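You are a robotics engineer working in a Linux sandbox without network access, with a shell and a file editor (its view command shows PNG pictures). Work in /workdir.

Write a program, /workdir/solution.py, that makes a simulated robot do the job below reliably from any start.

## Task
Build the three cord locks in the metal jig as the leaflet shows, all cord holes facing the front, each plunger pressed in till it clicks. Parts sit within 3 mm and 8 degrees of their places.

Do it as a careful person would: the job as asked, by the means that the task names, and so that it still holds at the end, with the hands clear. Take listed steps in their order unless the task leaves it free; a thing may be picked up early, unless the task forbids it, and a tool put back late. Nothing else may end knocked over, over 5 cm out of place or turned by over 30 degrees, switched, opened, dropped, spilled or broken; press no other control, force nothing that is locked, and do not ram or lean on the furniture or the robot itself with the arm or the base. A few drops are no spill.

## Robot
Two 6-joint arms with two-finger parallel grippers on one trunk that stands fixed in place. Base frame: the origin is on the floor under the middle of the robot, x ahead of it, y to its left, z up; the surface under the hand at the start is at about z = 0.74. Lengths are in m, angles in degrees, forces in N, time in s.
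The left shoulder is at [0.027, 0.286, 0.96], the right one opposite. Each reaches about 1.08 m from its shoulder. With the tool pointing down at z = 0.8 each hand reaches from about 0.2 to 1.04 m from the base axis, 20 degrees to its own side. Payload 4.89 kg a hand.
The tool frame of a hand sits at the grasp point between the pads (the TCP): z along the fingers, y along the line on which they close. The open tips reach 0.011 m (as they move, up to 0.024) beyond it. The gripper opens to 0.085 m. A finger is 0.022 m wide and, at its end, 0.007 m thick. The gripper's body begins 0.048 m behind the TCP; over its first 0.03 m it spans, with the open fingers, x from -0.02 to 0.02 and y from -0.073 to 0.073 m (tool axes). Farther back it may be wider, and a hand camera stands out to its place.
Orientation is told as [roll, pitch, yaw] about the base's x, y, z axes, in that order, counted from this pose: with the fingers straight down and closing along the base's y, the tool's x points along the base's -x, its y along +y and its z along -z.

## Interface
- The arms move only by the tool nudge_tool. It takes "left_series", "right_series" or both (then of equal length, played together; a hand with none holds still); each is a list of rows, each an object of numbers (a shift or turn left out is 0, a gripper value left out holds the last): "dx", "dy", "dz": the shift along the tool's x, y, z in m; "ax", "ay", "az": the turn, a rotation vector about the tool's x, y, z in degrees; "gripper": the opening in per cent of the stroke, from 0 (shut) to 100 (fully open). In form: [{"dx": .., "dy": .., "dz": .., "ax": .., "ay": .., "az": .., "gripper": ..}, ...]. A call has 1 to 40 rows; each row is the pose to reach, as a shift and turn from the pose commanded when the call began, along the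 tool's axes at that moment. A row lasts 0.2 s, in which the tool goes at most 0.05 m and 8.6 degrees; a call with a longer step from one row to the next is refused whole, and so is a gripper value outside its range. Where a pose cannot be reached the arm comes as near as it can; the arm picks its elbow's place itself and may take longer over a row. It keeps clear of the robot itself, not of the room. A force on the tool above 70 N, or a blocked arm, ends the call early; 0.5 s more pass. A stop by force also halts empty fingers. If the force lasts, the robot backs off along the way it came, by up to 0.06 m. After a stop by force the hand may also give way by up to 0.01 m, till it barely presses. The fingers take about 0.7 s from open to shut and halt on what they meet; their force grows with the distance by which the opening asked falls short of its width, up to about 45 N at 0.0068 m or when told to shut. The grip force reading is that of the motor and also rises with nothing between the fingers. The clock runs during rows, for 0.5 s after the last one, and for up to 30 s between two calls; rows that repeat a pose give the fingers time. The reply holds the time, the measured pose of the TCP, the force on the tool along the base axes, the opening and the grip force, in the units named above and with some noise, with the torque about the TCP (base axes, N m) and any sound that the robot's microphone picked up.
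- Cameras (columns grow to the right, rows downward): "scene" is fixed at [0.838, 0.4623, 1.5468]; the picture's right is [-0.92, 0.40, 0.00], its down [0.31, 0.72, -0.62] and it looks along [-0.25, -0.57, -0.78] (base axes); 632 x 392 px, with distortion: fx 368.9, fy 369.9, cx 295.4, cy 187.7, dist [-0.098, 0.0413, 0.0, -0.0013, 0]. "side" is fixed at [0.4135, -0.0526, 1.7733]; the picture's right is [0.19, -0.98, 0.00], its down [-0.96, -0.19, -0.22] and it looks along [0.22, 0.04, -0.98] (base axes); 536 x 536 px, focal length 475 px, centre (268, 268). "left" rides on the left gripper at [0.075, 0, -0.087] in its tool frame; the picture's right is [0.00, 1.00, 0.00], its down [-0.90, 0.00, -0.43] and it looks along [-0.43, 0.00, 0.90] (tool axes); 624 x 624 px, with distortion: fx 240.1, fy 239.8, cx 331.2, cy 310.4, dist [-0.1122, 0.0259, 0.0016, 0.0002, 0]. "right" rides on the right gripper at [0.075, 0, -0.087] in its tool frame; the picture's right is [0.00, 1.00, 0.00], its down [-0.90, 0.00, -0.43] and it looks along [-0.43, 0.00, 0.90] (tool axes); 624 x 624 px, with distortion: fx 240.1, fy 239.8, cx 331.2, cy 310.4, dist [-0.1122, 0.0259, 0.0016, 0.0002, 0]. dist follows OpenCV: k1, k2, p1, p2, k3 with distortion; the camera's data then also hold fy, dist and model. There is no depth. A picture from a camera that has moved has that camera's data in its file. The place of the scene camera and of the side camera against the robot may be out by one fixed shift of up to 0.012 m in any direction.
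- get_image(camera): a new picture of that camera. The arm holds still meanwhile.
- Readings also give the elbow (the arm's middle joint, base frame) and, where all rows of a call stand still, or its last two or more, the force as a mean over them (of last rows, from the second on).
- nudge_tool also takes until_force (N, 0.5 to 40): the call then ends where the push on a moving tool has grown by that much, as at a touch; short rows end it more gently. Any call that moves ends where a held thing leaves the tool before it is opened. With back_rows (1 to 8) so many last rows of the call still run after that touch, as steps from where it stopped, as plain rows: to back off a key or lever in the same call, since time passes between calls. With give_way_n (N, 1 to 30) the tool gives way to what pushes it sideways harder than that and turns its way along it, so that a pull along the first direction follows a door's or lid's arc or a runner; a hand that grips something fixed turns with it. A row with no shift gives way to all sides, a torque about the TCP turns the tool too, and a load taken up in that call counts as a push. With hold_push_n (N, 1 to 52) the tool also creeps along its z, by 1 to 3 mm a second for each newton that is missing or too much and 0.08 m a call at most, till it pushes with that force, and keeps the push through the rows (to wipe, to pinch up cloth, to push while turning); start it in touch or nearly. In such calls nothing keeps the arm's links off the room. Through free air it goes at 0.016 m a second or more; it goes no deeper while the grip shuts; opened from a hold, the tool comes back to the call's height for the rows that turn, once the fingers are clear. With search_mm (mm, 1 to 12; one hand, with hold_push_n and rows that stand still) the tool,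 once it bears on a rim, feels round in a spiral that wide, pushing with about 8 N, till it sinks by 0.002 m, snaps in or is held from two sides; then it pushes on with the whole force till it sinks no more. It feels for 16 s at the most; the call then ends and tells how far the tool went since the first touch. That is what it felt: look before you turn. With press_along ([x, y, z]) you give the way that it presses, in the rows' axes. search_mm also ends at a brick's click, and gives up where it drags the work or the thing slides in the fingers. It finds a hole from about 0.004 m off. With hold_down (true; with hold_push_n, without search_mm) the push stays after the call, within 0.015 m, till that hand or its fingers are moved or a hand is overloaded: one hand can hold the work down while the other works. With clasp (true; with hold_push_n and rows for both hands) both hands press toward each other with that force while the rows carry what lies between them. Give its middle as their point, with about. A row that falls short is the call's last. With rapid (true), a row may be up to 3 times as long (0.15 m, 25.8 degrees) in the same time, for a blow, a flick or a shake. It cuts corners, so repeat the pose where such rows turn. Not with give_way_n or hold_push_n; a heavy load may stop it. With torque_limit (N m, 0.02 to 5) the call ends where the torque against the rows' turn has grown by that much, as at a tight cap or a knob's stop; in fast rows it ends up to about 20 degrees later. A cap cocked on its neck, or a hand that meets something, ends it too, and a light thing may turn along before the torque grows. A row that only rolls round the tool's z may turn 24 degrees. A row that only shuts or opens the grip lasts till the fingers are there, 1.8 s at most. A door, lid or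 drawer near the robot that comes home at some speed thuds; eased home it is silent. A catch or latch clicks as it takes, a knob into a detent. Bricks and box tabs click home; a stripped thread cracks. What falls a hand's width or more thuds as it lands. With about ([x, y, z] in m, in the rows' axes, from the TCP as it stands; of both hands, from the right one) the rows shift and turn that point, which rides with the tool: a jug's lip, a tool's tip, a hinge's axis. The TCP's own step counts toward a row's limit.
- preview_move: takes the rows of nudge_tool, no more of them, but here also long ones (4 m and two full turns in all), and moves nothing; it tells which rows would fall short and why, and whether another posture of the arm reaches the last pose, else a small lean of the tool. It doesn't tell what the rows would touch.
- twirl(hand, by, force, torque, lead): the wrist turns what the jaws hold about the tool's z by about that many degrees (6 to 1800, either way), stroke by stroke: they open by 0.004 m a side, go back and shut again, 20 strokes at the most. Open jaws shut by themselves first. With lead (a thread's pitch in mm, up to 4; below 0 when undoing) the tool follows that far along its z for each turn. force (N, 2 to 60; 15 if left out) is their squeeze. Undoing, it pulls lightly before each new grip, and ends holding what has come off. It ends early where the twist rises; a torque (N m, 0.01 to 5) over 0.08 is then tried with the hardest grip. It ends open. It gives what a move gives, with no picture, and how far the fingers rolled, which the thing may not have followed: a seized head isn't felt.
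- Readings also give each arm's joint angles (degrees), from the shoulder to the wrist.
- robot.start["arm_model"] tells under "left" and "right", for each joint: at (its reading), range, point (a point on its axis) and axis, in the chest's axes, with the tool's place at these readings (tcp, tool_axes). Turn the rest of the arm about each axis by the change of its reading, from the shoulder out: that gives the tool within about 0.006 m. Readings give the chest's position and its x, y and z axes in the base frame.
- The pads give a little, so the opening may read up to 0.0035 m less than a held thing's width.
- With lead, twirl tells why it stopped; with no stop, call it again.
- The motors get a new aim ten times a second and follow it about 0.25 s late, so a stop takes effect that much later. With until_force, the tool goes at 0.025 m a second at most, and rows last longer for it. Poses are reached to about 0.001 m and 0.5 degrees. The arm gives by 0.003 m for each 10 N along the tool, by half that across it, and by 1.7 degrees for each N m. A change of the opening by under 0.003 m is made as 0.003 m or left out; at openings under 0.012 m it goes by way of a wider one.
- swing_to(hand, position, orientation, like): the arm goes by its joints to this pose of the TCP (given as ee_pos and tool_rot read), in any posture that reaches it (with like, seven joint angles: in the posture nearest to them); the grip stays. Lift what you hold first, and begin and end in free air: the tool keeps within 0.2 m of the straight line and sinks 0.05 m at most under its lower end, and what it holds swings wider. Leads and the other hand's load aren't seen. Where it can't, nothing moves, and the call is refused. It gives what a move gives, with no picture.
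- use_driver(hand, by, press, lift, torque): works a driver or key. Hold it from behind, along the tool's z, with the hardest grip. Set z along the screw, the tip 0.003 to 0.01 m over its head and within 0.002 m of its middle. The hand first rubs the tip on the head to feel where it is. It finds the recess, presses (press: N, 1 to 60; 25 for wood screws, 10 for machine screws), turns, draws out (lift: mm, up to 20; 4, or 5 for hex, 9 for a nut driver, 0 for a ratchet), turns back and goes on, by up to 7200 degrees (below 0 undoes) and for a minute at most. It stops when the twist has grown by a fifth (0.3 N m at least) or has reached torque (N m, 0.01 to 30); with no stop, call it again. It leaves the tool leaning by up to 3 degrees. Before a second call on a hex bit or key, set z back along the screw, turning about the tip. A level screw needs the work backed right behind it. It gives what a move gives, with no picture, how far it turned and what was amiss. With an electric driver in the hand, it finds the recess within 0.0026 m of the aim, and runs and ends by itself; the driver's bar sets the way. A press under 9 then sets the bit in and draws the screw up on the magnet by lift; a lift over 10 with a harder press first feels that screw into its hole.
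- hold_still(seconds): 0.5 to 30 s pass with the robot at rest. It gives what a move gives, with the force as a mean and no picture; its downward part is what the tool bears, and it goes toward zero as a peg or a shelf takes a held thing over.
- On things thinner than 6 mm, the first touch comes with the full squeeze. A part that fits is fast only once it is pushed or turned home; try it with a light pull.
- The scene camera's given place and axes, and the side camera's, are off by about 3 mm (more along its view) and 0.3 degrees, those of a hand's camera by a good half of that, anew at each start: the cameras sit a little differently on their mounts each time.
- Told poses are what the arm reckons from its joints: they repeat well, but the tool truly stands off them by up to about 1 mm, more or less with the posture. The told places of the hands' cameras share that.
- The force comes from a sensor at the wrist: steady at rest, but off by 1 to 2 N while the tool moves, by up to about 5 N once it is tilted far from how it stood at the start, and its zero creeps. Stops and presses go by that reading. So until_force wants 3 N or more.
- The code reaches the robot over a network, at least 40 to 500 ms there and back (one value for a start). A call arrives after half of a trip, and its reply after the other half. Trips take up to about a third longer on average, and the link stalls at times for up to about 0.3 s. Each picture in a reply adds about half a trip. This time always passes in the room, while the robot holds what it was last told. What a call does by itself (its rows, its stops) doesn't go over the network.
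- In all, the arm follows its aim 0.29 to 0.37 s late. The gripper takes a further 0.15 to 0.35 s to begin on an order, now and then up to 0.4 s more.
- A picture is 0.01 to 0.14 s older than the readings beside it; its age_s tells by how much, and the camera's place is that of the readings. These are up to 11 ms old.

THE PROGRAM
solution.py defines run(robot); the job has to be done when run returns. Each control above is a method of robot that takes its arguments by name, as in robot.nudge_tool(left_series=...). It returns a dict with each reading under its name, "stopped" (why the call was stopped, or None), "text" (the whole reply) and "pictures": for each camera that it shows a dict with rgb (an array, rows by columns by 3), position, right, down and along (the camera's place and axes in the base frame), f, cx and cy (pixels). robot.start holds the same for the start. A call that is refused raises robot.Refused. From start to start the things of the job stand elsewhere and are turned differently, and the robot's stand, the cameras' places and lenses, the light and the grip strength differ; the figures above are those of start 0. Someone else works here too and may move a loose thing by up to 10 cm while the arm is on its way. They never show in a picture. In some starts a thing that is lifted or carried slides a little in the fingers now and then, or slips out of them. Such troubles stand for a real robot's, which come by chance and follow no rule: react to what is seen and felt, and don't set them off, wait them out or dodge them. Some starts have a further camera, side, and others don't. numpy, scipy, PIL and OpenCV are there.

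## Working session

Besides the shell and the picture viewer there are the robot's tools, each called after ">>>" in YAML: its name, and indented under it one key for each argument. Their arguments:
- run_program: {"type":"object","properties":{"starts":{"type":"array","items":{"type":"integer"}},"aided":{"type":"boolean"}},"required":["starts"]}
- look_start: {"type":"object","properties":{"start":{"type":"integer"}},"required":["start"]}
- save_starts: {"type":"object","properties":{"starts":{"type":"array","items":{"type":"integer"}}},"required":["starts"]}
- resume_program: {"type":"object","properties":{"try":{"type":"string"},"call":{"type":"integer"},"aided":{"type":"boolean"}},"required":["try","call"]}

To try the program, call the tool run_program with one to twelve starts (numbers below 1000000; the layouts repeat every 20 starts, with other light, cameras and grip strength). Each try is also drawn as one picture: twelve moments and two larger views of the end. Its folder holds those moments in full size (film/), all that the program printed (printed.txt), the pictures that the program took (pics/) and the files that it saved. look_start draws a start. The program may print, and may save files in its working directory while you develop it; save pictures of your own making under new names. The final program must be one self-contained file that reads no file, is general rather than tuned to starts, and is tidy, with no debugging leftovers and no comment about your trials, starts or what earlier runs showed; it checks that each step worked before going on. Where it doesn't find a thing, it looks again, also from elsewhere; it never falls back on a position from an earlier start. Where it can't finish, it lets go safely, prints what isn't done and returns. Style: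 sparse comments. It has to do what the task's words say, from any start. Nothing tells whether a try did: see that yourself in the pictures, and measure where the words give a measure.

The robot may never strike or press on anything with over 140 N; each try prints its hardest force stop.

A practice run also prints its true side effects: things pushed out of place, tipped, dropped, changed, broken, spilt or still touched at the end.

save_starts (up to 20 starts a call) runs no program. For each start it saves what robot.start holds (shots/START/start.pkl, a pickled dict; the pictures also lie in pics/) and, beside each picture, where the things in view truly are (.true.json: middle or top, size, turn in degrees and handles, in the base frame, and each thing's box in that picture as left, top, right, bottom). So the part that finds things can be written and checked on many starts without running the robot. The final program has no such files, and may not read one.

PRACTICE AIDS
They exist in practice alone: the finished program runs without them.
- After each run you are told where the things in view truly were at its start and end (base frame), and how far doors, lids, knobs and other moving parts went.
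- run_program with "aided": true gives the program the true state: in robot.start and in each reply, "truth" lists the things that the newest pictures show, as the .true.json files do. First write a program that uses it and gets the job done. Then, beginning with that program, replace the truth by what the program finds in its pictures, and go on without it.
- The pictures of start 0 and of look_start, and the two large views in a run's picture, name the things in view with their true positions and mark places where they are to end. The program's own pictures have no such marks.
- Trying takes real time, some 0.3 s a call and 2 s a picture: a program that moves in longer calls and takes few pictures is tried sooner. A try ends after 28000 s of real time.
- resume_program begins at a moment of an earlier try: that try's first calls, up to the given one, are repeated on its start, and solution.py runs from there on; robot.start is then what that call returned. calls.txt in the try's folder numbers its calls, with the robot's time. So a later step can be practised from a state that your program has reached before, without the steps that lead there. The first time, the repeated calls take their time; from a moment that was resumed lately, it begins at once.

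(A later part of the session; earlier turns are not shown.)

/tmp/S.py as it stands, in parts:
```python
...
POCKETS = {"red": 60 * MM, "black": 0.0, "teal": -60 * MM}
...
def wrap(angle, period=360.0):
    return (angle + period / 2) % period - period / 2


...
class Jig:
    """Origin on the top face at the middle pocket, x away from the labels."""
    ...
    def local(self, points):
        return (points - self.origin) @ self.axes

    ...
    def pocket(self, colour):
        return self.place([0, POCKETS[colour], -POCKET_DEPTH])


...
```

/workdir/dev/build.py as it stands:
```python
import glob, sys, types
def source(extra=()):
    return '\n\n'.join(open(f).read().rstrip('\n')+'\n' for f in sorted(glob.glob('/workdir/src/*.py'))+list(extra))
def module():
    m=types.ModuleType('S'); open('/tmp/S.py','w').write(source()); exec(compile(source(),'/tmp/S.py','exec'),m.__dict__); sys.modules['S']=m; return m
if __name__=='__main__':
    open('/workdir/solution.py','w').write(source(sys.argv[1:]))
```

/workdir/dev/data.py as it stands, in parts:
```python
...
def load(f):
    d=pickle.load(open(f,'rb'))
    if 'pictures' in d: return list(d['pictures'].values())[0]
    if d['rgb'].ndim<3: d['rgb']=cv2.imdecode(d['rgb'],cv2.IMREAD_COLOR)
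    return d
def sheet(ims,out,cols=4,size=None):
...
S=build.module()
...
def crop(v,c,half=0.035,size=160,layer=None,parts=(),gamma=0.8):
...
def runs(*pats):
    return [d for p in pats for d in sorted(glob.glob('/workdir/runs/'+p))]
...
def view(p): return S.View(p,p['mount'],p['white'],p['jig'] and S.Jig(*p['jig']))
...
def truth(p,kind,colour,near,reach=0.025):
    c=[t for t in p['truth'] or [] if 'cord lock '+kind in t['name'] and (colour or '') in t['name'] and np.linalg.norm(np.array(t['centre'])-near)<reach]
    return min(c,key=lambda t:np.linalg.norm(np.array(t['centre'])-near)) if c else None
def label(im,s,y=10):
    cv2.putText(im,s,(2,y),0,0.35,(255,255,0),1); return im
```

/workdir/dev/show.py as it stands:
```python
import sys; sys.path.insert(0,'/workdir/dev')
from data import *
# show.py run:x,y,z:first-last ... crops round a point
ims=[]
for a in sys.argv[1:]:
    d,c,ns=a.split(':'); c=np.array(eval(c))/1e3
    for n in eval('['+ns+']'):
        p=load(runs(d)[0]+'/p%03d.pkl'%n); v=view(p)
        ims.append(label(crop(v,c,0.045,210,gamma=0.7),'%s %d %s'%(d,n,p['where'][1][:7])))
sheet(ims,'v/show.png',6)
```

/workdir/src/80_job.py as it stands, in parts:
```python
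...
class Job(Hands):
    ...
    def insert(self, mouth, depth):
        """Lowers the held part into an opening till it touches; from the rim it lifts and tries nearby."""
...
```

>>> run_program:
  starts: [166,168,169,170,171,172]
  aided: true

```text
start 166: the program ran to its end; ended at 1314 s after 641 calls; force stops 0; side effects: none; picture: runs/024_start166/film.png
truly, at the start (base frame, m): red cord lock barrel middle [0.631, 0.067, 0.756], turned 97.0 degrees; cord lock spring middle [0.827, -0.001, 0.747], turned -93.0 degrees; black cord lock barrel middle [0.663, 0.013, 0.756], turned 169.0 degrees; cord lock spring middle [0.809, 0.057, 0.747], turned 104.0 degrees; teal cord lock barrel middle [0.85, 0.047, 0.756], turned 178.0 degrees; cord lock spring middle [0.653, -0.301, 0.747], turned -150.0 degrees; red cord lock plunger middle [0.792, -0.278, 0.749], turned -135.0 degrees; black cord lock plunger middle [0.698, -0.205, 0.763], turned -87.0 degrees; teal cord lock plunger middle [0.758, -0.202, 0.763], turned -87.0 degrees; brass bag foot middle [0.71, -0.34, 0.754], turned -90.0 degrees; brass bag foot middle [0.71, -0.4, 0.754], turned -90.0 degrees; brass bag foot middle [0.78, -0.34, 0.754], turned -90.0 degrees; brass bag foot middle [0.78, -0.4, 0.754], turned -90.0 degrees; spring block middle [0.757, -0.174, 0.746], turned -87.0 degrees; barrel block middle [0.77, 0.205, 0.746], turned -90.0 degrees
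truly, at the end (base frame, m): red cord lock barrel middle [0.746, 0.08, 0.761], turned 90.0 degrees; cord lock spring middle [0.746, 0.08, 0.756], turned -115.0 degrees; black cord lock barrel middle [0.746, 0.02, 0.761], turned 93.0 degrees; cord lock spring middle [0.747, -0.039, 0.756], turned 159.0 degrees; teal cord lock barrel middle [0.747, -0.039, 0.761], turned 91.0 degrees; cord lock spring middle [0.746, 0.021, 0.756], turned -117.0 degrees; red cord lock plunger middle [0.746, 0.08, 0.778], turned 89.0 degrees; black cord lock plunger middle [0.746, 0.02, 0.778], turned 90.0 degrees; teal cord lock plunger middle [0.747, -0.039, 0.778], turned -91.0 degrees; brass bag foot middle [0.71, -0.4, 0.754], turned -90.0 degrees; brass bag foot middle [0.71, -0.34, 0.754], turned -90.0 degrees; brass bag foot middle [0.78, -0.4, 0.754], turned -90.0 degrees; brass bag foot middle [0.78, -0.34, 0.754], turned -90.0 degrees
At the teal lock's spring, no loose steel spring was found.
FAULT drop spring [  6. -53.  52.] p80
At the teal lock's spring, the spring slipped out of the fingers.
FAULT drop red plunger [ 2. 59. 52.] p111
At the red lock's plunger, the red plunger slipped out of the fingers.
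FAULT drop black plunger [ -4. -22.  63.] p150
At the black lock's plunger, the black plunger slipped out of the fingers.
At the black lock's plunger, the black plunger is no longer as it was.
All three cord locks are built.

start 168: the program ran to its end; ended at 1288 s after 715 calls; force stops 0; side effects: none; picture: runs/024_start168/film.png
truly, at the start (base frame, m): red cord lock barrel middle [0.758, 0.069, 0.756], turned 153.0 degrees; cord lock spring middle [0.753, 0.026, 0.747], turned 40.0 degrees; black cord lock barrel middle [0.574, 0.182, 0.75], turned 148.0 degrees; cord lock spring middle [0.708, -0.004, 0.747], turned 97.0 degrees; teal cord lock barrel middle [0.481, 0.139, 0.756], turned 79.0 degrees; cord lock spring middle [0.712, 0.054, 0.747], turned -84.0 degrees; red cord lock plunger middle [0.745, -0.2, 0.749], turned -104.0 degrees; black cord lock plunger middle [0.515, -0.259, 0.763], turned -65.0 degrees; teal cord lock plunger middle [0.569, -0.233, 0.763], turned -65.0 degrees; brass bag foot middle [0.61, -0.34, 0.754], turned -90.0 degrees; brass bag foot middle [0.68, -0.34, 0.754], turned -90.0 degrees; brass bag foot middle [0.61, -0.4, 0.754], turned -90.0 degrees; spring block middle [0.557, -0.208, 0.746], turned -65.0 degrees; brass bag foot middle [0.68, -0.4, 0.754], turned -90.0 degrees; barrel block middle [0.676, 0.254, 0.746], turned -82.0 degrees; red bottom panel middle [0.71, -0.57, 0.755], turned -90.0 degrees
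truly, at the end (base frame, m): red cord lock barrel middle [0.646, 0.08, 0.761], turned 91.0 degrees; cord lock spring middle [0.647, -0.04, 0.756], turned 69.0 degrees; black cord lock barrel middle [0.645, 0.02, 0.761], turned 89.0 degrees; cord lock spring middle [0.645, 0.02, 0.756], turned 60.0 degrees; teal cord lock barrel middle [0.647, -0.04, 0.761], turned 90.0 degrees; cord lock spring middle [0.646, 0.08, 0.756], turned 139.0 degrees; red cord lock plunger middle [0.646, 0.08, 0.778], turned -90.0 degrees; black cord lock plunger middle [0.645, 0.02, 0.778], turned -90.0 degrees; teal cord lock plunger middle [0.647, -0.04, 0.778], turned -89.0 degrees; brass bag foot middle [0.61, -0.4, 0.754], turned -90.0 degrees; brass bag foot middle [0.61, -0.34, 0.754], turned -90.0 degrees; brass bag foot middle [0.68, -0.4, 0.754], turned -90.0 degrees; brass bag foot middle [0.68, -0.34, 0.754], turned -90.0 degrees; spring block middle [0.557, -0.208, 0.746], turned -65.0 degrees; red bottom panel middle [0.71, -0.57, 0.755], turned -90.0 degrees; barrel block middle [0.676, 0.254, 0.746], turned -82.0 degrees
FAULT drop spring [10. 56. 56.] p53
At the red lock's spring, the spring slipped out of the fingers.
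FAULT drop spring [15. -6. 52.] p86
At the black lock's spring, the spring slipped out of the fingers.
FAULT drop spring [ -1. -60.  41.] p119
At the teal lock's spring, the spring slipped out of the fingers.
At the red lock's plunger, the red plunger slipped out of the fingers.
FAULT offset black plunger -1.9 p192
FAULT drop teal plunger [ -16. -101.   60.] p203
At the teal lock's plunger, the teal plunger slipped out of the fingers.
FAULT offset teal plunger 2.9 p232
All three cord locks are built.

start 169: the program ran to its end; ended at 1442 s after 742 calls; force stops 0; side effects: none; picture: runs/024_start169/film.png
truly, at the start (base frame, m): red cord lock barrel middle [0.448, 0.021, 0.756], turned -143.0 degrees; cord lock spring middle [0.506, -0.052, 0.747], turned -68.0 degrees; black cord lock barrel middle [0.448, 0.214, 0.756], turned 77.0 degrees; cord lock spring middle [0.747, -0.036, 0.747], turned -54.0 degrees; teal cord lock barrel middle [0.504, 0.086, 0.756], turned -102.0 degrees; cord lock spring middle [0.68, -0.004, 0.747], turned 73.0 degrees; red cord lock plunger middle [0.68, -0.286, 0.749], turned 64.0 degrees; black cord lock plunger middle [0.498, -0.237, 0.763], turned -88.0 degrees; teal cord lock plunger middle [0.558, -0.235, 0.763], turned -88.0 degrees; spring block middle [0.557, -0.207, 0.746], turned -88.0 degrees; barrel block middle [0.62, 0.205, 0.746], turned -90.0 degrees; brass bag foot middle [0.56, -0.34, 0.754], turned -90.0 degrees; brass bag foot middle [0.63, -0.34, 0.754], turned -90.0 degrees; brass bag foot middle [0.56, -0.4, 0.754], turned -90.0 degrees; brass bag foot middle [0.63, -0.4, 0.754], turned -90.0 degrees; leaflet middle [0.9, -0.07, 0.873], turned -87.0 degrees
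truly, at the end (base frame, m): red cord lock barrel middle [0.595, 0.08, 0.761], turned -91.0 degrees; black cord lock barrel middle [0.595, 0.02, 0.761], turned -92.0 degrees; teal cord lock barrel middle [0.597, -0.039, 0.761], turned -90.0 degrees; cord lock spring middle [0.596, 0.02, 0.756], turned 91.0 degrees; red cord lock plunger middle [0.595, 0.08, 0.778], turned -92.0 degrees; black cord lock plunger middle [0.595, 0.02, 0.778], turned -89.0 degrees; teal cord lock plunger middle [0.597, -0.039, 0.778], turned -90.0 degrees; brass bag foot middle [0.56, -0.4, 0.754], turned -90.0 degrees; brass bag foot middle [0.56, -0.34, 0.754], turned -90.0 degrees; brass bag foot middle [0.63, -0.4, 0.754], turned -90.0 degrees; brass bag foot middle [0.63, -0.34, 0.754], turned -90.0 degrees; red bottom panel middle [0.66, -0.57, 0.755], turned -90.0 degrees; spring block middle [0.557, -0.206, 0.746], turned -88.0 degrees; panel rest middle [0.705, -0.57, 0.747], turned -90.0 degrees; barrel block middle [0.62, 0.205, 0.746], turned -90.0 degrees; bottom stiffener middle [0.747, -0.57, 0.756], turned -90.0 degrees
FAULT drop black barrel [-31.  40.  42.] p35
At the black lock's barrel, the black barrel slipped out of the fingers.
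FAULT offset teal barrel 2.8 p69
FAULT drop spring [-18.  36.  49.] p74
At the red lock's spring, the spring slipped out of the fingers.
FAULT drop red plunger [-4. 57. 62.] p133
At the red lock's plunger, the red plunger slipped out of the fingers.
FAULT drop teal plunger [ -4. -78.  70.] p188
At the teal lock's plunger, the teal plunger slipped out of the fingers.
At the teal lock's plunger, the teal plunger slipped out of the fingers.
All three cord locks are built.

start 170: the program ran to its end; ended at 1406 s after 724 calls; force stops 0; side effects: none; picture: runs/024_start170/film.png
truly, at the start (base frame, m): red cord lock barrel middle [0.694, 0.149, 0.756], turned 155.0 degrees; cord lock spring middle [0.654, 0.172, 0.747], turned 70.0 degrees; black cord lock barrel middle [0.399, 0.172, 0.756], turned -136.0 degrees; cord lock spring middle [0.547, -0.225, 0.747], turned -117.0 degrees; teal cord lock barrel middle [0.815, 0.249, 0.756], turned -71.0 degrees; cord lock spring middle [0.756, 0.019, 0.747], turned -67.0 degrees; red cord lock plunger middle [0.652, -0.235, 0.749], turned -33.0 degrees; black cord lock plunger middle [0.53, -0.146, 0.763], turned -95.0 degrees; teal cord lock plunger middle [0.589, -0.151, 0.763], turned -95.0 degrees; spring block middle [0.592, -0.123, 0.746], turned -95.0 degrees; brass bag foot middle [0.56, -0.29, 0.754], turned -90.0 degrees; brass bag foot middle [0.63, -0.29, 0.754], turned -90.0 degrees; barrel block middle [0.62, 0.255, 0.746], turned -90.0 degrees; brass bag foot middle [0.56, -0.35, 0.754], turned -90.0 degrees; brass bag foot middle [0.63, -0.35, 0.754], turned -90.0 degrees; leaflet middle [0.899, 0.004, 0.873], turned -86.0 degrees
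truly, at the end (base frame, m): red cord lock barrel middle [0.596, 0.13, 0.761], turned 90.0 degrees; cord lock spring middle [0.596, 0.069, 0.756], turned 91.0 degrees; black cord lock barrel middle [0.597, 0.07, 0.761], turned -91.0 degrees; cord lock spring middle [0.595, 0.13, 0.756], turned -112.0 degrees; teal cord lock barrel middle [0.596, 0.009, 0.761], turned -91.0 degrees; cord lock spring middle [0.596, 0.01, 0.756], turned 25.0 degrees; red cord lock plunger middle [0.596, 0.13, 0.778], turned -89.0 degrees; black cord lock plunger middle [0.597, 0.07, 0.778], turned -91.0 degrees; teal cord lock plunger middle [0.596, 0.009, 0.778], turned -89.0 degrees; brass bag foot middle [0.56, -0.35, 0.754], turned -90.0 degrees; brass bag foot middle [0.56, -0.29, 0.754], turned -90.0 degrees; brass bag foot middle [0.63, -0.35, 0.754], turned -90.0 degrees; red bottom panel middle [0.66, -0.52, 0.755], turned -90.0 degrees; brass bag foot middle [0.63, -0.29, 0.754], turned -90.0 degrees; barrel block middle [0.62, 0.255, 0.746], turned -90.0 degrees; panel rest middle [0.705, -0.52, 0.747], turned -90.0 degrees
FAULT drop red barrel [14. 63. 40.] p28
At the red lock's barrel, the red barrel slipped out of the fingers.
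FAULT drop black barrel [-45.  23.  38.] p57
At the black lock's barrel, the black barrel slipped out of the fingers.
FAULT drop teal barrel [ -7. -51.  40.] p90
At the teal lock's barrel, the teal barrel slipped out of the fingers.
FAULT drop spring [ 75. -25.  58.] p124
At the black lock's spring, the spring slipped out of the fingers.
At the black lock's spring, the fingers met something at the spring.
FAULT drop red plunger [-43. -10.  61.] p190
At the red lock's plunger, the red plunger slipped out of the fingers.
All three cord locks are built.

start 171: the program ran to its end; ended at 1234 s after 674 calls; force stops 0; side effects: none; picture: runs/024_start171/film.png
truly, at the start (base frame, m): red cord lock barrel middle [0.678, 0.13, 0.756], turned 125.0 degrees; cord lock spring middle [0.537, 0.137, 0.747], turned -6.0 degrees; black cord lock barrel middle [0.664, -0.003, 0.756], turned -26.0 degrees; cord lock spring middle [0.504, -0.085, 0.747], turned -52.0 degrees; teal cord lock barrel middle [0.73, 0.025, 0.756], turned -49.0 degrees; cord lock spring middle [0.438, -0.044, 0.747], turned -3.0 degrees; red cord lock plunger middle [0.628, -0.218, 0.763], turned -68.0 degrees; black cord lock plunger middle [0.516, -0.262, 0.763], turned -68.0 degrees; teal cord lock plunger middle [0.572, -0.24, 0.763], turned -68.0 degrees; brass bag foot middle [0.63, -0.4, 0.754], turned -90.0 degrees; brass bag foot middle [0.63, -0.34, 0.754], turned -90.0 degrees; brass bag foot middle [0.56, -0.4, 0.754], turned -90.0 degrees; brass bag foot middle [0.56, -0.34, 0.754], turned -90.0 degrees; barrel block middle [0.62, 0.205, 0.746], turned -90.0 degrees; red bottom panel middle [0.66, -0.57, 0.755], turned -90.0 degrees; panel rest middle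 [0.705, -0.57, 0.747], turned -90.0 degrees
truly, at the end (base frame, m): red cord lock barrel middle [0.596, 0.079, 0.761], turned 89.0 degrees; cord lock spring middle [0.596, 0.08, 0.756], turned -18.0 degrees; black cord lock barrel middle [0.595, 0.021, 0.761], turned -90.0 degrees; cord lock spring middle [0.596, -0.04, 0.756], turned -68.0 degrees; teal cord lock barrel middle [0.596, -0.04, 0.761], turned -90.0 degrees; cord lock spring middle [0.596, 0.021, 0.756], turned -9.0 degrees; red cord lock plunger middle [0.596, 0.079, 0.778], turned -90.0 degrees; black cord lock plunger middle [0.595, 0.021, 0.778], turned -90.0 degrees; teal cord lock plunger middle [0.596, -0.04, 0.778], turned 89.0 degrees; brass bag foot middle [0.56, -0.4, 0.754], turned -90.0 degrees; brass bag foot middle [0.56, -0.34, 0.754], turned -90.0 degrees; brass bag foot middle [0.63, -0.4, 0.754], turned -90.0 degrees; brass bag foot middle [0.63, -0.34, 0.754], turned -90.0 degrees; red bottom panel middle [0.66, -0.57, 0.755], turned -90.0 degrees; spring block middle [0.561, -0.214, 0.746], turned -68.0 degrees; panel rest middle [0.705, -0.57, 0.747], turned -90.0 degrees
FAULT drop black barrel [ 41. -14.  39.] p35
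At the black lock's barrel, the black barrel slipped out of the fingers.
At the teal lock's spring, the fingers did not close on the spring.
FAULT drop red plunger [ 7. -0. 67.] p113
At the red lock's plunger, the red plunger slipped out of the fingers.
FAULT drop black plunger [ -8. -25.  62.] p152
At the black lock's plunger, the black plunger slipped out of the fingers.
FAULT drop teal plunger [ -2. -84.  67.] p195
At the teal lock's plunger, the teal plunger slipped out of the fingers.
All three cord locks are built.

start 172: the program ran to its end; ended at 1070 s after 501 calls; force stops 0; side effects: none; picture: runs/024_start172/film.png
truly, at the start (base frame, m): red cord lock barrel middle [0.691, 0.012, 0.756], turned -147.0 degrees; cord lock spring middle [0.512, -0.176, 0.747], turned 140.0 degrees; black cord lock barrel middle [0.661, -0.085, 0.756], turned -60.0 degrees; cord lock spring middle [0.531, 0.01, 0.747], turned -151.0 degrees; teal cord lock barrel middle [0.485, 0.215, 0.756], turned 27.0 degrees; cord lock spring middle [0.806, -0.274, 0.747], turned 82.0 degrees; red cord lock plunger middle [0.725, -0.27, 0.763], turned -98.0 degrees; black cord lock plunger middle [0.606, -0.252, 0.763], turned -98.0 degrees; teal cord lock plunger middle [0.665, -0.261, 0.763], turned -98.0 degrees; spring block middle [0.669, -0.233, 0.746], turned -98.0 degrees; brass bag foot middle [0.63, -0.39, 0.754], turned -90.0 degrees; brass bag foot middle [0.56, -0.39, 0.754], turned -90.0 degrees; brass bag foot middle [0.63, -0.45, 0.754], turned -90.0 degrees; brass bag foot middle [0.56, -0.45, 0.754], turned -90.0 degrees; barrel block middle [0.62, 0.155, 0.746], turned -90.0 degrees; leaflet middle [0.856, 0.075, 0.873], turned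 -89.0 degrees
truly, at the end (base frame, m): red cord lock barrel middle [0.596, 0.03, 0.761], turned -89.0 degrees; cord lock spring middle [0.596, -0.03, 0.756], turned 114.0 degrees; black cord lock barrel middle [0.596, -0.03, 0.761], turned -91.0 degrees; teal cord lock barrel middle [0.596, -0.09, 0.761], turned -90.0 degrees; cord lock spring middle [0.595, -0.09, 0.756], turned 62.0 degrees; red cord lock plunger middle [0.596, 0.03, 0.778], turned -89.0 degrees; black cord lock plunger middle [0.596, -0.03, 0.778], turned -90.0 degrees; teal cord lock plunger middle [0.596, -0.09, 0.778], turned -91.0 degrees; brass bag foot middle [0.56, -0.45, 0.754], turned -90.0 degrees; brass bag foot middle [0.56, -0.39, 0.754], turned -90.0 degrees; brass bag foot middle [0.63, -0.45, 0.754], turned -90.0 degrees; brass bag foot middle [0.63, -0.39, 0.754], turned -90.0 degrees; red bottom panel middle [0.66, -0.62, 0.755], turned -90.0 degrees; panel rest middle [0.705, -0.62, 0.747], turned -90.0 degrees; spring block middle [0.669, -0.233, 0.746], turned -98.0 degrees; bottom stiffener middle [0.747, -0.62, 0.756], turned -90.0 degrees
FAULT drop teal barrel [-19.  -8.  42.] p42
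At the teal lock's barrel, the teal barrel slipped out of the fingers.
At the red lock's spring, the fingers did not close on the spring.
FAULT drop red plunger [12. 29. 66.] p118
At the red lock's plunger, the red plunger slipped out of the fingers.
All three cord locks are built.
```

```bash
cd /workdir && export OMP_NUM_THREADS=1 OPENBLAS_NUM_THREADS=1; for s in 171 172 170; do echo == $s; grep -n -E "IDENT.*spring|clear_away" runs/024_start$s/log.txt | cut -c1-200 | head -24; done; python dev/mkindex.py '024*' | tail -1
```

```text
== 171
143:IDENT p70 spring -> ('spring', array([537.1, 137.2, 747.3]), 0, False)
145:IDENT p71 spring -> ('spring', array([537.1, 137.2, 747.3]), 0, False)
162:IDENT p76 spring -> ('spring', array([437.5, -44. , 747.3]), 0, False)
164:IDENT p77 spring -> ('spring', array([437.5, -44. , 747.3]), 0, False)
181:IDENT p82 spring -> ('spring', array([504.1, -84.9, 747.3]), 0, False)
183:IDENT p83 spring -> ('spring', array([504.1, -84.9, 747.3]), 0, False)
210:IDENT p100 spring -> ('spring', array([512.4, -20.3, 746.6]), 0, False)
212:IDENT p101 spring -> ('spring', array([512.4, -20.3, 746.6]), 0, False)
== 172
141:IDENT p69 spring -> ('spring', array([530.5,  10.3, 747.1]), 0, False)
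143:IDENT p70 spring -> ('spring', array([530.5,  10.3, 747.1]), 0, False)
169:IDENT p87 spring -> ('spring', array([532.5,  63.4, 747.5]), 0, False)
171:IDENT p88 spring -> ('spring', array([532.5,  63.4, 747.5]), 0, False)
192:IDENT p96 spring -> ('spring', array([ 513.4, -176.1,  747.5]), 0, False)
194:IDENT p97 spring -> ('spring', array([ 513.4, -176.1,  747.5]), 0, False)
216:IDENT p105 spring -> ('spring', array([ 805.9, -274.1,  747.1]), 0, False)
218:IDENT p106 spring -> ('spring', array([ 805.9, -274.1,  747.1]), 0, False)
== 170
250:IDENT p117 spring -> ('spring', array([ 546.2, -225. ,  746.9]), 0, False)
252:IDENT p118 spring -> ('spring', array([ 546.2, -225. ,  746.9]), 0, False)
270:IDENT p123 spring -> ('spring', array([756.6,  19.6, 747. ]), 0, False)
272:IDENT p124 spring -> ('spring', array([756.6,  19.6, 747. ]), 0, False)
302:IDENT p141 spring -> ('spring', array([642.8, -23.3, 745.9]), 90, False)
304:IDENT p142 spring -> ('spring', array([642.8, -23.3, 745.9]), 90, False)
330:IDENT p159 spring -> ('spring', array([702.3, 191.9, 747. ]), 0, False)
332:IDENT p160 spring -> ('spring', array([702.3, 191.9, 747. ]), 0, False)
354:IDENT p168 spring -> None
357:IDENT p170 spring -> ('spring', array([642.4, -23.9, 745.9]), 90, False)
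359:IDENT p171 spring -> ('spring', array([642.4, -23.9, 745.9]), 90, False)
371:IDENT p173 spring -> ('spring', array([475.2,   9.7, 746.9]), 0, False)
373:IDENT p174 spring -> ('spring', array([475.2,   9.7, 746.9]), 0, False)
79 runs 406 surveys 1379 exams; near jig: 152 90 empty 145
```

```bash
cd /workdir && sed -n '303,310p;358,366p' runs/024_start170/log.txt | cut -c1-330; python dev/show.py '024_start170:(643,-23,746):140,141,142,169,170,171' 2>&1 | tail -3
```

```text
 799.2 p141 r follow<travel<_travel2<approach rows21 held=None tip [642.2 -25.7 795.2] yaw 74.8 lean -51.9 err [ 0.1  0.3 -0.4] w 85.3 F [-1.2  2.   1.7]   
IDENT p142 spring -> ('spring', array([642.8, -23.3, 745.9]), 90, False)
 800.8 p142 r follow<pick<stand_up<find_standing rows2 held=None tip [642.3 -25.8 795.1] yaw 74.8 lean -51.9 err [ 0.2  0.2 -0.4] w 85.3 F [-1.3  1.8  1.6]   
 802.9 p142 r grip<grasp<pick<stand_up rows3 held=None tip [642.3 -25.8 795.1] yaw 74.8 lean -51.9 err [ 0.2  0.1 -0.3] w 28.4 F [-1.3  2.1  1.5]   
 806.7 p142 r feel_down<grasp<pick<stand_up rows16 held=None tip [642.6 -25.7 757.2] yaw 74.9 lean -51.9 err [0.5 0.3 6.6] w 28.4 F [-1.2  1.8  2.1] {'until_force': 6.0} stopped in row 15 (right hand): the force on the tool changed by as much as was asked; the commanded pose now lies on the row's line, as far along as  
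 808.5 p142 r grip<let_go<work_on<build rows3 held=None tip [642.8 -25.8 757.5] yaw 74.9 lean -51.9 err [ 0.2 -0.1  0.3] w 38.4 F [0.2 1.5 2.4]   
 809.9 p142 r follow<rise<let_go<work_on rows3 held=None tip [642.3 -25.7 787.5] yaw 74.8 lean -51.9 err [-0.4  0.   0.2] w 38.4 F [-1.4  2.1  0.9]   
 811.1 p142 r follow<rise<travel<_travel2 rows2 held=None tip [642.  -26.1 795.2] yaw 74.8 lean -51.9 err [-0.6 -0.4 -0.6] w 38.4 F [-1.5  2.1  1.2]   
 939.0 p170 r follow<travel<_travel2<approach rows21 held=None tip [641.2 -26.2 795.9] yaw 74.0 lean -52.1 err [-0.5  0.3  0.2] w 85.3 F [-1.3  2.1  1. ]   
IDENT p171 spring -> ('spring', array([642.4, -23.9, 745.9]), 90, False)
 940.6 p171 r follow<pick<stand_up<find_standing rows2 held=None tip [641.2 -26.3 795.9] yaw 74.0 lean -52.1 err [-0.5  0.2  0.2] w 85.3 F [-1.2  2.   1.1]   
 942.8 p171 r grip<grasp<pick<stand_up rows3 held=None tip [641.2 -26.3 795.9] yaw 74.0 lean -52.1 err [-0.4  0.1  0.1] w 20.4 F [-1.   2.1  1. ]   
 947.0 p171 r feel_down<grasp<pick<stand_up rows17 held=None tip [642.  -26.7 750.8] yaw 74.0 lean -52.1 err [ 0.3 -0.2  0.1] w 20.4 F [-1.1  2.1  1.4] {'until_force': 6.0}  
 949.0 p171 r grip<grasp<pick<stand_up rows3 held=None tip [642.  -26.7 751. ] yaw 74.0 lean -52.1 err [ 0.2 -0.1  0.3] w 12.0 F [-1.4  1.9  1.7]   
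 950.2 p171 r follow<rise<put_down<stand_up rows2 held=spring tip [641.7 -26.7 765.3] yaw 74.0 lean -52.1 err [-0.2 -0.1 -0.5] w 12.0 F [-1.5  2.4  0.7]   
 957.0 p171 r follow<travel<_travel2<put_down rows30 held=spring tip [470.3  10.4 758.8] yaw -0.3 lean 37.9 err [0.4 0.6 0. ] w 12.0 F [-1.   0.6  0.3]   
 960.0 p171 r feel_down<put_down<stand_up<find_standing rows12 held=spring tip [470.5  10.1 747.4] yaw -0.3 lean 37.9 err [0.6 0.3 3.6] w 12.0 F [-1.   0.8  0.7] {'until_force': 4.0} stopped in row 11 (right hand): the force on the tool changed by as much as was asked; the commanded pose now lies on the row's line, as far along 
```

View /workdir/v/show.png

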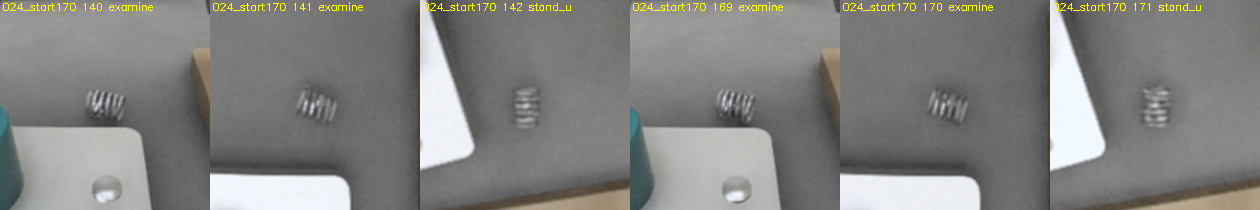

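```bash
cd /workdir && cat dev/fault2.py; python dev/build.py dev/hook.py dev/fault2.py
```

```text
# ======== practice only: drops aimed at the labels (springs) and at the barrels' mouths (plungers)
_RNG = [None]; _HIT = []
def _rng(arm):
    if _RNG[0] is None: _RNG[0] = np.random.default_rng(int(arm.robot.start["pictures"]["left"]["rgb"].sum()))
    return _RNG[0]
_travel = Hands.travel
def _travel2(self, goal, opening=None):
    a = self.arm
    if a.held and a.held.kind != "barrel" and "line_up" in _where()[:2] + [_inspect.stack()[1].function] and _STEP[0] not in _HIT and _STEP[0][1] != "black":
        _HIT.append(_STEP[0]); g = _rng(a)
        if a.held.kind == "spring":
            stop = Pose(a.jig.place([g.uniform(-0.029, -0.02), POCKETS[_STEP[0][1]] + g.uniform(-0.02, 0.02), g.uniform(0.009, 0.02)]), g.uniform(-10, 10), g.choice([0, 25]))
        else:
            stop = Pose(goal.tip + heading(g.uniform(0, 360)) * g.uniform(0.0008, 0.005), goal.yaw + 30, g.choice([0, 6]))
        _travel(self, stop.raised(0.02)); a.follow(stop)
        name, a.held = a.held.name, None
        print("FAULT drop", name, np.round(a.jig.local(a.pose.tip) * 1e3), "p%d" % _N[0])
        a.grip(a.width + 0.012)
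        a.rise(0.012)
        raise Trouble(f"the {name} slipped out of the fingers")
    return _travel(self, goal, opening)
Hands.travel = _travel2
_insert = Job.insert
def _insert2(self, mouth, depth):
    a = self.arm; g = _rng(a)
    if a.held.kind != "spring" and g.random() < 0.5:
        off = heading(g.uniform(0, 360)) * g.uniform(1.5, 3.0) * MM
        print("FAULT offset", a.held.name, np.round(off * 1e3, 1), "p%d" % _N[0])
        mouth = mouth + off
    elif a.held.kind == "barrel":
        by = g.choice([-1, 1]) * g.uniform(5, 25)
        print("FAULT twist", a.held.name, round(by), "p%d" % _N[0])
        a.held.hole = turn(np.radians(by) * UP) @ a.held.hole
    return _insert(self, mouth, depth)
Job.insert = _insert2
_release = Hands.release; _TW = []
def _release2(self):
    a = self.arm
    if a.held.kind == "plunger" and a.held.colour == "black" and _where()[0] == "install":
        by = _rng(a).choice([-1, 1]) * _rng(a).uniform(10, 25)
        print("FAULT twist", a.held.name, round(by), "p%d" % _N[0])
        a.follow(Pose(a.aim.tip + 1.5 * MM * UP, a.aim.yaw + by))
    return _release(self)
Hands.release = _release2
```

>>> run_program:
  starts: [173,174,175,176,177]
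  aided: true

```text
start 173: the program ran to its end; ended at 1181 s after 652 calls; force stops 0; side effects: none; picture: runs/025_start173/film.png
truly, at the start (base frame, m): red cord lock barrel middle [0.72, 0.097, 0.756], turned 56.0 degrees; cord lock spring middle [0.497, 0.026, 0.747], turned 176.0 degrees; black cord lock barrel middle [0.634, 0.311, 0.756], turned 65.0 degrees; cord lock spring middle [0.444, -0.117, 0.747], turned -140.0 degrees; teal cord lock barrel middle [0.474, 0.245, 0.756], turned 60.0 degrees; cord lock spring middle [0.485, -0.014, 0.747], turned 156.0 degrees; red cord lock plunger middle [0.698, -0.215, 0.763], turned -98.0 degrees; black cord lock plunger middle [0.579, -0.199, 0.763], turned -98.0 degrees; teal cord lock plunger middle [0.638, -0.207, 0.763], turned -98.0 degrees; barrel block middle [0.62, 0.205, 0.746], turned -90.0 degrees; spring block middle [0.642, -0.179, 0.746], turned -98.0 degrees; brass bag foot middle [0.63, -0.34, 0.754], turned -90.0 degrees; brass bag foot middle [0.56, -0.34, 0.754], turned -90.0 degrees; brass bag foot middle [0.63, -0.4, 0.754], turned -90.0 degrees; brass bag foot middle [0.56, -0.4, 0.754], turned -90.0 degrees; leaflet middle [0.878, 0.055, 0.873], turned -85.0 degrees
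truly, at the end (base frame, m): red cord lock barrel middle [0.597, 0.08, 0.761], turned 90.0 degrees; cord lock spring middle [0.597, 0.08, 0.756], turned 167.0 degrees; black cord lock barrel middle [0.597, 0.019, 0.761], turned 90.0 degrees; cord lock spring middle [0.597, -0.041, 0.756], turned -139.0 degrees; teal cord lock barrel middle [0.597, -0.04, 0.761], turned 87.0 degrees; cord lock spring middle [0.597, 0.02, 0.756], turned 175.0 degrees; red cord lock plunger middle [0.597, 0.08, 0.778], turned -91.0 degrees; black cord lock plunger middle [0.597, 0.019, 0.778], turned -91.0 degrees; teal cord lock plunger middle [0.597, -0.04, 0.778], turned -91.0 degrees; brass bag foot middle [0.56, -0.4, 0.754], turned -90.0 degrees; brass bag foot middle [0.56, -0.34, 0.754], turned -90.0 degrees; brass bag foot middle [0.63, -0.4, 0.754], turned -90.0 degrees; brass bag foot middle [0.63, -0.34, 0.754], turned -90.0 degrees; red bottom panel middle [0.66, -0.57, 0.755], turned -90.0 degrees; panel rest middle [0.705, -0.57, 0.747], turned -90.0 degrees; barrel block middle [0.62, 0.205, 0.746], turned -90.0 degrees
FAULT twist red barrel 16 p29
FAULT offset black barrel [2.6 0.6 0. ] p38
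FAULT offset teal barrel [ 0.2 -2.1  0. ] p45
FAULT drop spring [-24.  41.  12.] p50
At the red lock's spring, the spring slipped out of the fingers.
FAULT drop spring [-21. -41.   9.] p86
At the teal lock's spring, the spring slipped out of the fingers.
FAULT drop red plunger [ 0. 58. 50.] p116
At the red lock's plunger, the red plunger slipped out of the fingers.
FAULT offset red plunger [2.1 1.1 0. ] p140
FAULT twist black plunger -24 p156
FAULT drop teal plunger [  1. -61.  50.] p169
At the teal lock's plunger, the teal plunger slipped out of the fingers.
FAULT offset teal plunger [ 2.2 -1.6  0. ] p193
All three cord locks are built.

start 174: the program ran to its end; ended at 1229 s after 660 calls; force stops 0; side effects: none; picture: runs/025_start174/film.png
truly, at the start (base frame, m): red cord lock barrel middle [0.489, 0.093, 0.756], turned 95.0 degrees; cord lock spring middle [0.557, 0.135, 0.747], turned -64.0 degrees; black cord lock barrel middle [0.769, 0.126, 0.756], turned 166.0 degrees; cord lock spring middle [0.735, 0.175, 0.747], turned 89.0 degrees; teal cord lock barrel middle [0.741, 0.405, 0.756], turned -38.0 degrees; cord lock spring middle [0.53, -0.136, 0.747], turned -147.0 degrees; red cord lock plunger middle [0.739, -0.158, 0.763], turned -99.0 degrees; black cord lock plunger middle [0.621, -0.138, 0.763], turned -99.0 degrees; teal cord lock plunger middle [0.68, -0.148, 0.763], turned -99.0 degrees; brass bag foot middle [0.61, -0.24, 0.754], turned -90.0 degrees; barrel block middle [0.67, 0.305, 0.746], turned -90.0 degrees; brass bag foot middle [0.61, -0.3, 0.754], turned -90.0 degrees; brass bag foot middle [0.68, -0.24, 0.754], turned -90.0 degrees; spring block middle [0.684, -0.121, 0.746], turned -99.0 degrees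; brass bag foot middle [0.68, -0.3, 0.754], turned -90.0 degrees; red bottom panel middle [0.71, -0.47, 0.755], turned -90.0 degrees
truly, at the end (base frame, m): red cord lock barrel middle [0.647, 0.181, 0.761], turned 90.0 degrees; black cord lock barrel middle [0.646, 0.12, 0.761], turned 90.0 degrees; cord lock spring middle [0.646, 0.181, 0.756], turned 98.0 degrees; teal cord lock barrel middle [0.646, 0.059, 0.761], turned -91.0 degrees; cord lock spring middle [0.646, 0.12, 0.756], turned -138.0 degrees; red cord lock plunger middle [0.647, 0.181, 0.778], turned -91.0 degrees; black cord lock plunger middle [0.646, 0.12, 0.778], turned -87.0 degrees; teal cord lock plunger middle [0.646, 0.059, 0.778], turned 91.0 degrees; brass bag foot middle [0.61, -0.3, 0.754], turned -90.0 degrees; red bottom panel middle [0.71, -0.47, 0.755], turned -90.0 degrees; brass bag foot middle [0.61, -0.24, 0.754], turned -90.0 degrees; barrel block middle [0.67, 0.305, 0.746], turned -90.0 degrees; brass bag foot middle [0.68, -0.3, 0.754], turned -90.0 degrees; panel rest middle [0.755, -0.47, 0.747], turned -90.0 degrees; brass bag foot middle [0.68, -0.24, 0.754], turned -90.0 degrees; bottom stiffener middle [0.797, -0.47, 0.756], turned -90.0 degrees
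FAULT offset red barrel [ 0.  -1.9  0. ] p29
FAULT offset black barrel [0.7 2.3 0. ] p36
FAULT twist teal barrel -16 p43
FAULT drop spring [-28.  57.  14.] p50
At the red lock's spring, the spring slipped out of the fingers.
FAULT drop spring [-26. -52.  10.] p88
At the teal lock's spring, the spring slipped out of the fingers.
FAULT drop red plunger [ 4. 58. 49.] p120
At the red lock's plunger, the red plunger slipped out of the fingers.
FAULT offset red plunger [1.6 1.2 0. ] p148
FAULT twist black plunger 15 p164
FAULT drop teal plunger [ -3. -60.  50.] p177
At the teal lock's plunger, the teal plunger slipped out of the fingers.
FAULT offset teal plunger [ 0.7 -1.4  0. ] p205
All three cord locks are built.

start 175: the program ran to its end; ended at 1453 s after 718 calls; force stops 0; side effects: none; picture: runs/025_start175/film.png
truly, at the start (base frame, m): red cord lock barrel middle [0.549, 0.116, 0.756], turned -66.0 degrees; cord lock spring middle [0.565, -0.289, 0.747], turned 65.0 degrees; black cord lock barrel middle [0.728, 0.173, 0.75], turned -148.0 degrees; cord lock spring middle [0.558, -0.176, 0.747], turned 77.0 degrees; teal cord lock barrel middle [0.613, -0.162, 0.756], turned 2.0 degrees; cord lock spring middle [0.647, -0.106, 0.747], turned 47.0 degrees; red cord lock plunger middle [0.902, -0.331, 0.749], turned -28.0 degrees; black cord lock plunger middle [0.71, -0.313, 0.763], turned -90.0 degrees; teal cord lock plunger middle [0.77, -0.313, 0.763], turned -90.0 degrees; brass bag foot middle [0.71, -0.44, 0.754], turned -90.0 degrees; spring block middle [0.77, -0.285, 0.746], turned -90.0 degrees; brass bag foot middle [0.78, -0.44, 0.754], turned -90.0 degrees; brass bag foot middle [0.71, -0.5, 0.754], turned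 -90.0 degrees; barrel block middle [0.694, 0.082, 0.746], turned -65.0 degrees; brass bag foot middle [0.78, -0.5, 0.754], turned -90.0 degrees
truly, at the end (base frame, m): red cord lock barrel middle [0.747, -0.02, 0.761], turned -90.0 degrees; cord lock spring middle [0.748, -0.019, 0.756], turned 83.0 degrees; black cord lock barrel middle [0.745, -0.08, 0.761], turned -90.0 degrees; cord lock spring middle [0.747, -0.139, 0.756], turned -149.0 degrees; teal cord lock barrel middle [0.747, -0.139, 0.761], turned 91.0 degrees; cord lock spring middle [0.745, -0.08, 0.756], turned 45.0 degrees; red cord lock plunger middle [0.747, -0.02, 0.778], turned 88.0 degrees; black cord lock plunger middle [0.745, -0.08, 0.778], turned -97.0 degrees; teal cord lock plunger middle [0.747, -0.139, 0.778], turned -91.0 degrees; brass bag foot middle [0.71, -0.44, 0.754], turned -90.0 degrees; brass bag foot middle [0.71, -0.5, 0.754], turned -90.0 degrees; brass bag foot middle [0.78, -0.44, 0.754], turned -90.0 degrees; brass bag foot middle [0.78, -0.5, 0.754], turned -90.0 degrees; spring block middle [0.77, -0.285, 0.746], turned -90.0 degrees
FAULT offset red barrel [1.7 1.2 0. ] p29
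FAULT twist black barrel 7 p40
FAULT offset teal barrel [-1.6 -1.7  0. ] p49
FAULT drop spring [-27.  72.  13.] p54
At the red lock's spring, the spring slipped out of the fingers.
At the teal lock's spring, the spring slipped out of the fingers.
FAULT drop spring [-27. -55.  19.] p110
At the teal lock's spring, the spring slipped out of the fingers.
FAULT drop red plunger [ 4. 62. 50.] p146
At the red lock's plunger, the red plunger slipped out of the fingers.
FAULT offset black plunger [-1.4 -1.1  0. ] p187
FAULT twist black plunger 20 p187
FAULT drop teal plunger [ -3. -57.  50.] p200
At the teal lock's plunger, the teal plunger slipped out of the fingers.
FAULT offset teal plunger [0.9 1.5 0. ] p225
All three cord locks are built.

start 176: the program ran to its end; ended at 1518 s after 759 calls; force stops 0; side effects: none; picture: runs/025_start176/film.png
truly, at the start (base frame, m): red cord lock barrel middle [0.776, -0.058, 0.756], turned -82.0 degrees; cord lock spring middle [0.788, 0.019, 0.747], turned 70.0 degrees; black cord lock barrel middle [0.791, 0.07, 0.756], turned -136.0 degrees; cord lock spring middle [0.817, -0.19, 0.747], turned -88.0 degrees; teal cord lock barrel middle [0.654, 0.282, 0.756], turned -111.0 degrees; cord lock spring middle [0.752, 0.059, 0.747], turned -151.0 degrees; red cord lock plunger middle [0.727, -0.288, 0.749], turned -51.0 degrees; black cord lock plunger middle [0.577, -0.229, 0.763], turned -110.0 degrees; teal cord lock plunger middle [0.633, -0.25, 0.763], turned -110.0 degrees; barrel block middle [0.72, 0.205, 0.746], turned -90.0 degrees; brass bag foot middle [0.66, -0.4, 0.754], turned -90.0 degrees; brass bag foot middle [0.66, -0.34, 0.754], turned -90.0 degrees; brass bag foot middle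 [0.73, -0.4, 0.754], turned -90.0 degrees; brass bag foot middle [0.73, -0.34, 0.754], turned -90.0 degrees; spring block middle [0.643, -0.223, 0.746], turned -110.0 degrees; red bottom panel middle [0.76, -0.57, 0.755], turned -90.0 degrees
truly, at the end (base frame, m): red cord lock barrel middle [0.695, 0.079, 0.761], turned -90.0 degrees; black cord lock barrel middle [0.696, 0.021, 0.761], turned 92.0 degrees; teal cord lock barrel middle [0.696, -0.041, 0.761], turned -87.0 degrees; red cord lock plunger middle [0.695, 0.079, 0.778], turned -90.0 degrees; black cord lock plunger middle [0.696, 0.021, 0.778], turned -90.0 degrees; teal cord lock plunger middle [0.696, -0.041, 0.778], turned -90.0 degrees; brass bag foot middle [0.66, -0.4, 0.754], turned -90.0 degrees; brass bag foot middle [0.66, -0.34, 0.754], turned -90.0 degrees; brass bag foot middle [0.73, -0.4, 0.754], turned -90.0 degrees; spring block middle [0.643, -0.223, 0.746], turned -110.0 degrees; brass bag foot middle [0.73, -0.34, 0.754], turned -90.0 degrees; red bottom panel middle [0.76, -0.57, 0.755], turned -90.0 degrees; barrel block middle [0.72, 0.205, 0.746], turned -90.0 degrees
FAULT twist red barrel 14 p29
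FAULT twist black barrel -12 p38
FAULT twist teal barrel -15 p47
FAULT drop spring [-24.  65.   9.] p54
At the red lock's spring, the spring slipped out of the fingers.
At the teal lock's spring, the spring slipped out of the fingers.
FAULT drop red plunger [ 0. 56. 50.] p134
At the red lock's plunger, the red plunger slipped out of the fingers.
At the black lock's plunger, the black plunger slipped out of the fingers.
FAULT offset black plunger [ 2.  -2.1  0. ] p201
FAULT twist black plunger -24 p201
FAULT drop teal plunger [ -0. -59.  50.] p214
At the teal lock's plunger, the teal plunger slipped out of the fingers.
All three cord locks are built.

start 177: the program ran to its end; ended at 1578 s after 801 calls; force stops 0; side effects: none; picture: runs/025_start177/film.png
truly, at the start (base frame, m): red cord lock barrel middle [0.664, 0.108, 0.756], turned 96.0 degrees; cord lock spring middle [0.807, 0.062, 0.747], turned 119.0 degrees; black cord lock barrel middle [0.835, 0.0, 0.756], turned -31.0 degrees; cord lock spring middle [0.802, -0.072, 0.747], turned 102.0 degrees; teal cord lock barrel middle [0.64, 0.31, 0.756], turned 63.0 degrees; cord lock spring middle [0.67, -0.087, 0.746], turned -176.0 degrees; red cord lock plunger middle [0.792, -0.197, 0.763], turned -88.0 degrees; black cord lock plunger middle [0.672, -0.201, 0.763], turned -88.0 degrees; teal cord lock plunger middle [0.732, -0.199, 0.763], turned -88.0 degrees; brass bag foot middle [0.71, -0.29, 0.754], turned -90.0 degrees; brass bag foot middle [0.71, -0.35, 0.754], turned -90.0 degrees; spring block middle [0.731, -0.171, 0.746], turned -88.0 degrees; brass bag foot middle [0.78, -0.29, 0.754], turned -90.0 degrees; brass bag foot middle [0.78, -0.35, 0.754], turned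 -90.0 degrees; barrel block middle [0.77, 0.255, 0.746], turned -90.0 degrees; red bottom panel middle [0.81, -0.52, 0.755], turned -90.0 degrees
truly, at the end (base frame, m): red cord lock barrel middle [0.747, 0.13, 0.761], turned 90.0 degrees; cord lock spring middle [0.747, 0.13, 0.756], turned 108.0 degrees; black cord lock barrel middle [0.745, 0.069, 0.761], turned -90.0 degrees; cord lock spring middle [0.745, 0.07, 0.756], turned 114.0 degrees; teal cord lock barrel middle [0.746, 0.01, 0.761], turned -92.0 degrees; cord lock spring middle [0.746, 0.009, 0.756], turned 4.0 degrees; red cord lock plunger middle [0.747, 0.13, 0.778], turned -91.0 degrees; black cord lock plunger middle [0.745, 0.069, 0.778], turned -82.0 degrees; teal cord lock plunger middle [0.746, 0.01, 0.778], turned 88.0 degrees; brass bag foot middle [0.71, -0.35, 0.754], turned -90.0 degrees; brass bag foot middle [0.71, -0.29, 0.754], turned -90.0 degrees; brass bag foot middle [0.78, -0.35, 0.754], turned -90.0 degrees; red bottom panel middle [0.81, -0.52, 0.755], turned -90.0 degrees; brass bag foot middle [0.78, -0.29, 0.754], turned -90.0 degrees
FAULT offset red barrel [1.6 1.1 0. ] p29
FAULT twist black barrel 16 p36
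At the teal lock's barrel, the teal barrel slipped out of the fingers.
At the teal lock's barrel, the teal barrel slipped out of the fingers.
FAULT twist teal barrel 24 p85
FAULT drop spring [-22.  67.  18.] p95
At the red lock's spring, the spring slipped out of the fingers.
FAULT drop spring [-21. -53.  18.] p131
At the teal lock's spring, the spring slipped out of the fingers.
At the red lock's plunger, the red plunger slipped out of the fingers.
FAULT twist black plunger 19 p203
FAULT drop teal plunger [  3. -57.  51.] p216
At the teal lock's plunger, the teal plunger slipped out of the fingers.
FAULT offset teal plunger [-1.1 -2.7  0. ] p248
All three cord locks are built.
```

```bash
cd /workdir && export OMP_NUM_THREADS=1 OPENBLAS_NUM_THREADS=1; python dev/mkindex.py '025*' | tail -1; cat > dev/t_final.py <<'E'
import sys; sys.path.insert(0,'/workdir/dev')
from data import *
MM=1e-3; G=[]
for d in runs('01[4-9]*','02*'):
  g=[]
  for f in sorted(glob.glob(d+'/p*.pkl')):
    p=pickle.load(open(f,'rb')); p['file']=f
    if not('in_place' in p['where'] and 'vantage' in p['where'] and p['step'] and p['step'][0]=='plunger'): g=[]; continue
    g=g[-1:]+[p]
    if len(g)<2 or g[0]['lean']<15 or abs(g[1]['lean'])>21 or g[1]['lean']>5: continue
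    J=S.Jig(*p['jig']); c=min(S.POCKETS,key=lambda c:abs(J.local(g[0]['tip'])[1]-S.POCKETS[c]))
    b=truth(g[0],'barrel',c,J.pocket(c)+16*MM*S.UP,0.004); t=truth(g[0],'plunger',c,J.pocket(c)+33*MM*S.UP,0.004)
    if b and t: G.append(([q['file'] for q in g],c,S.wrap(b['yaw']-90,180),S.wrap(t['yaw']-90,180)))
pickle.dump(G,open('dev/final.pkl','wb'))
m=np.array([t-b for _,_,b,t in G]); print(len(G),np.unique(np.round(m),return_counts=True))
G.sort(key=lambda g:-abs(g[3]-g[2])); ims=[]
for fs,c,b,t in G[:14]+G[-4:]:
    v=view(load(fs[0])); print(fs[0][14:],c,b,t); ims.append(label(crop(v,v.jig.pocket(c)+0.028*S.UP,0.015,210,gamma=0.5),'%s b%d p%d'%(fs[0][14:-9],b,t)))
sheet(ims,'v/show.png',6)
E
python dev/t_final.py 2>&1 | tail -22
```

```text
84 runs 435 surveys 1493 exams; near jig: 162 90 empty 149
206 (array([-8., -7., -6., -5., -4., -3., -2., -1.,  0.,  1.,  2.,  3.,  4.,  5.,  8., 30.]), array([ 1,  2,  2,  1,  3,  8, 15, 42, 46, 50, 11, 13,  4,  4,  3,  1]))
017_start140/p172.pkl teal 1.0 31.0
025_start175/p188.pkl black 25.0 17.0
025_start177/p204.pkl black 12.0 20.0
025_start177/p206.pkl black 0.0 8.0
025_start177/p253.pkl black 0.0 8.0
025_start175/p190.pkl black 0.0 -7.0
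025_start175/p230.pkl black 0.0 -7.0
016_start120/p164.pkl black 5.0 -1.0
023_start165/p167.pkl red 5.0 -1.0
014_start100/p085.pkl teal 0.0 5.0
020_start153/p076.pkl black 0.0 5.0
023_start165/p169.pkl red -1.0 -6.0
023_start167/p247.pkl teal -5.0 0.0
023_start167/p249.pkl teal 0.0 5.0
025_start176/p167.pkl red 0.0 0.0
025_start176/p242.pkl red 0.0 0.0
025_start177/p249.pkl teal -2.0 -2.0
025_start177/p255.pkl teal -2.0 -2.0
```

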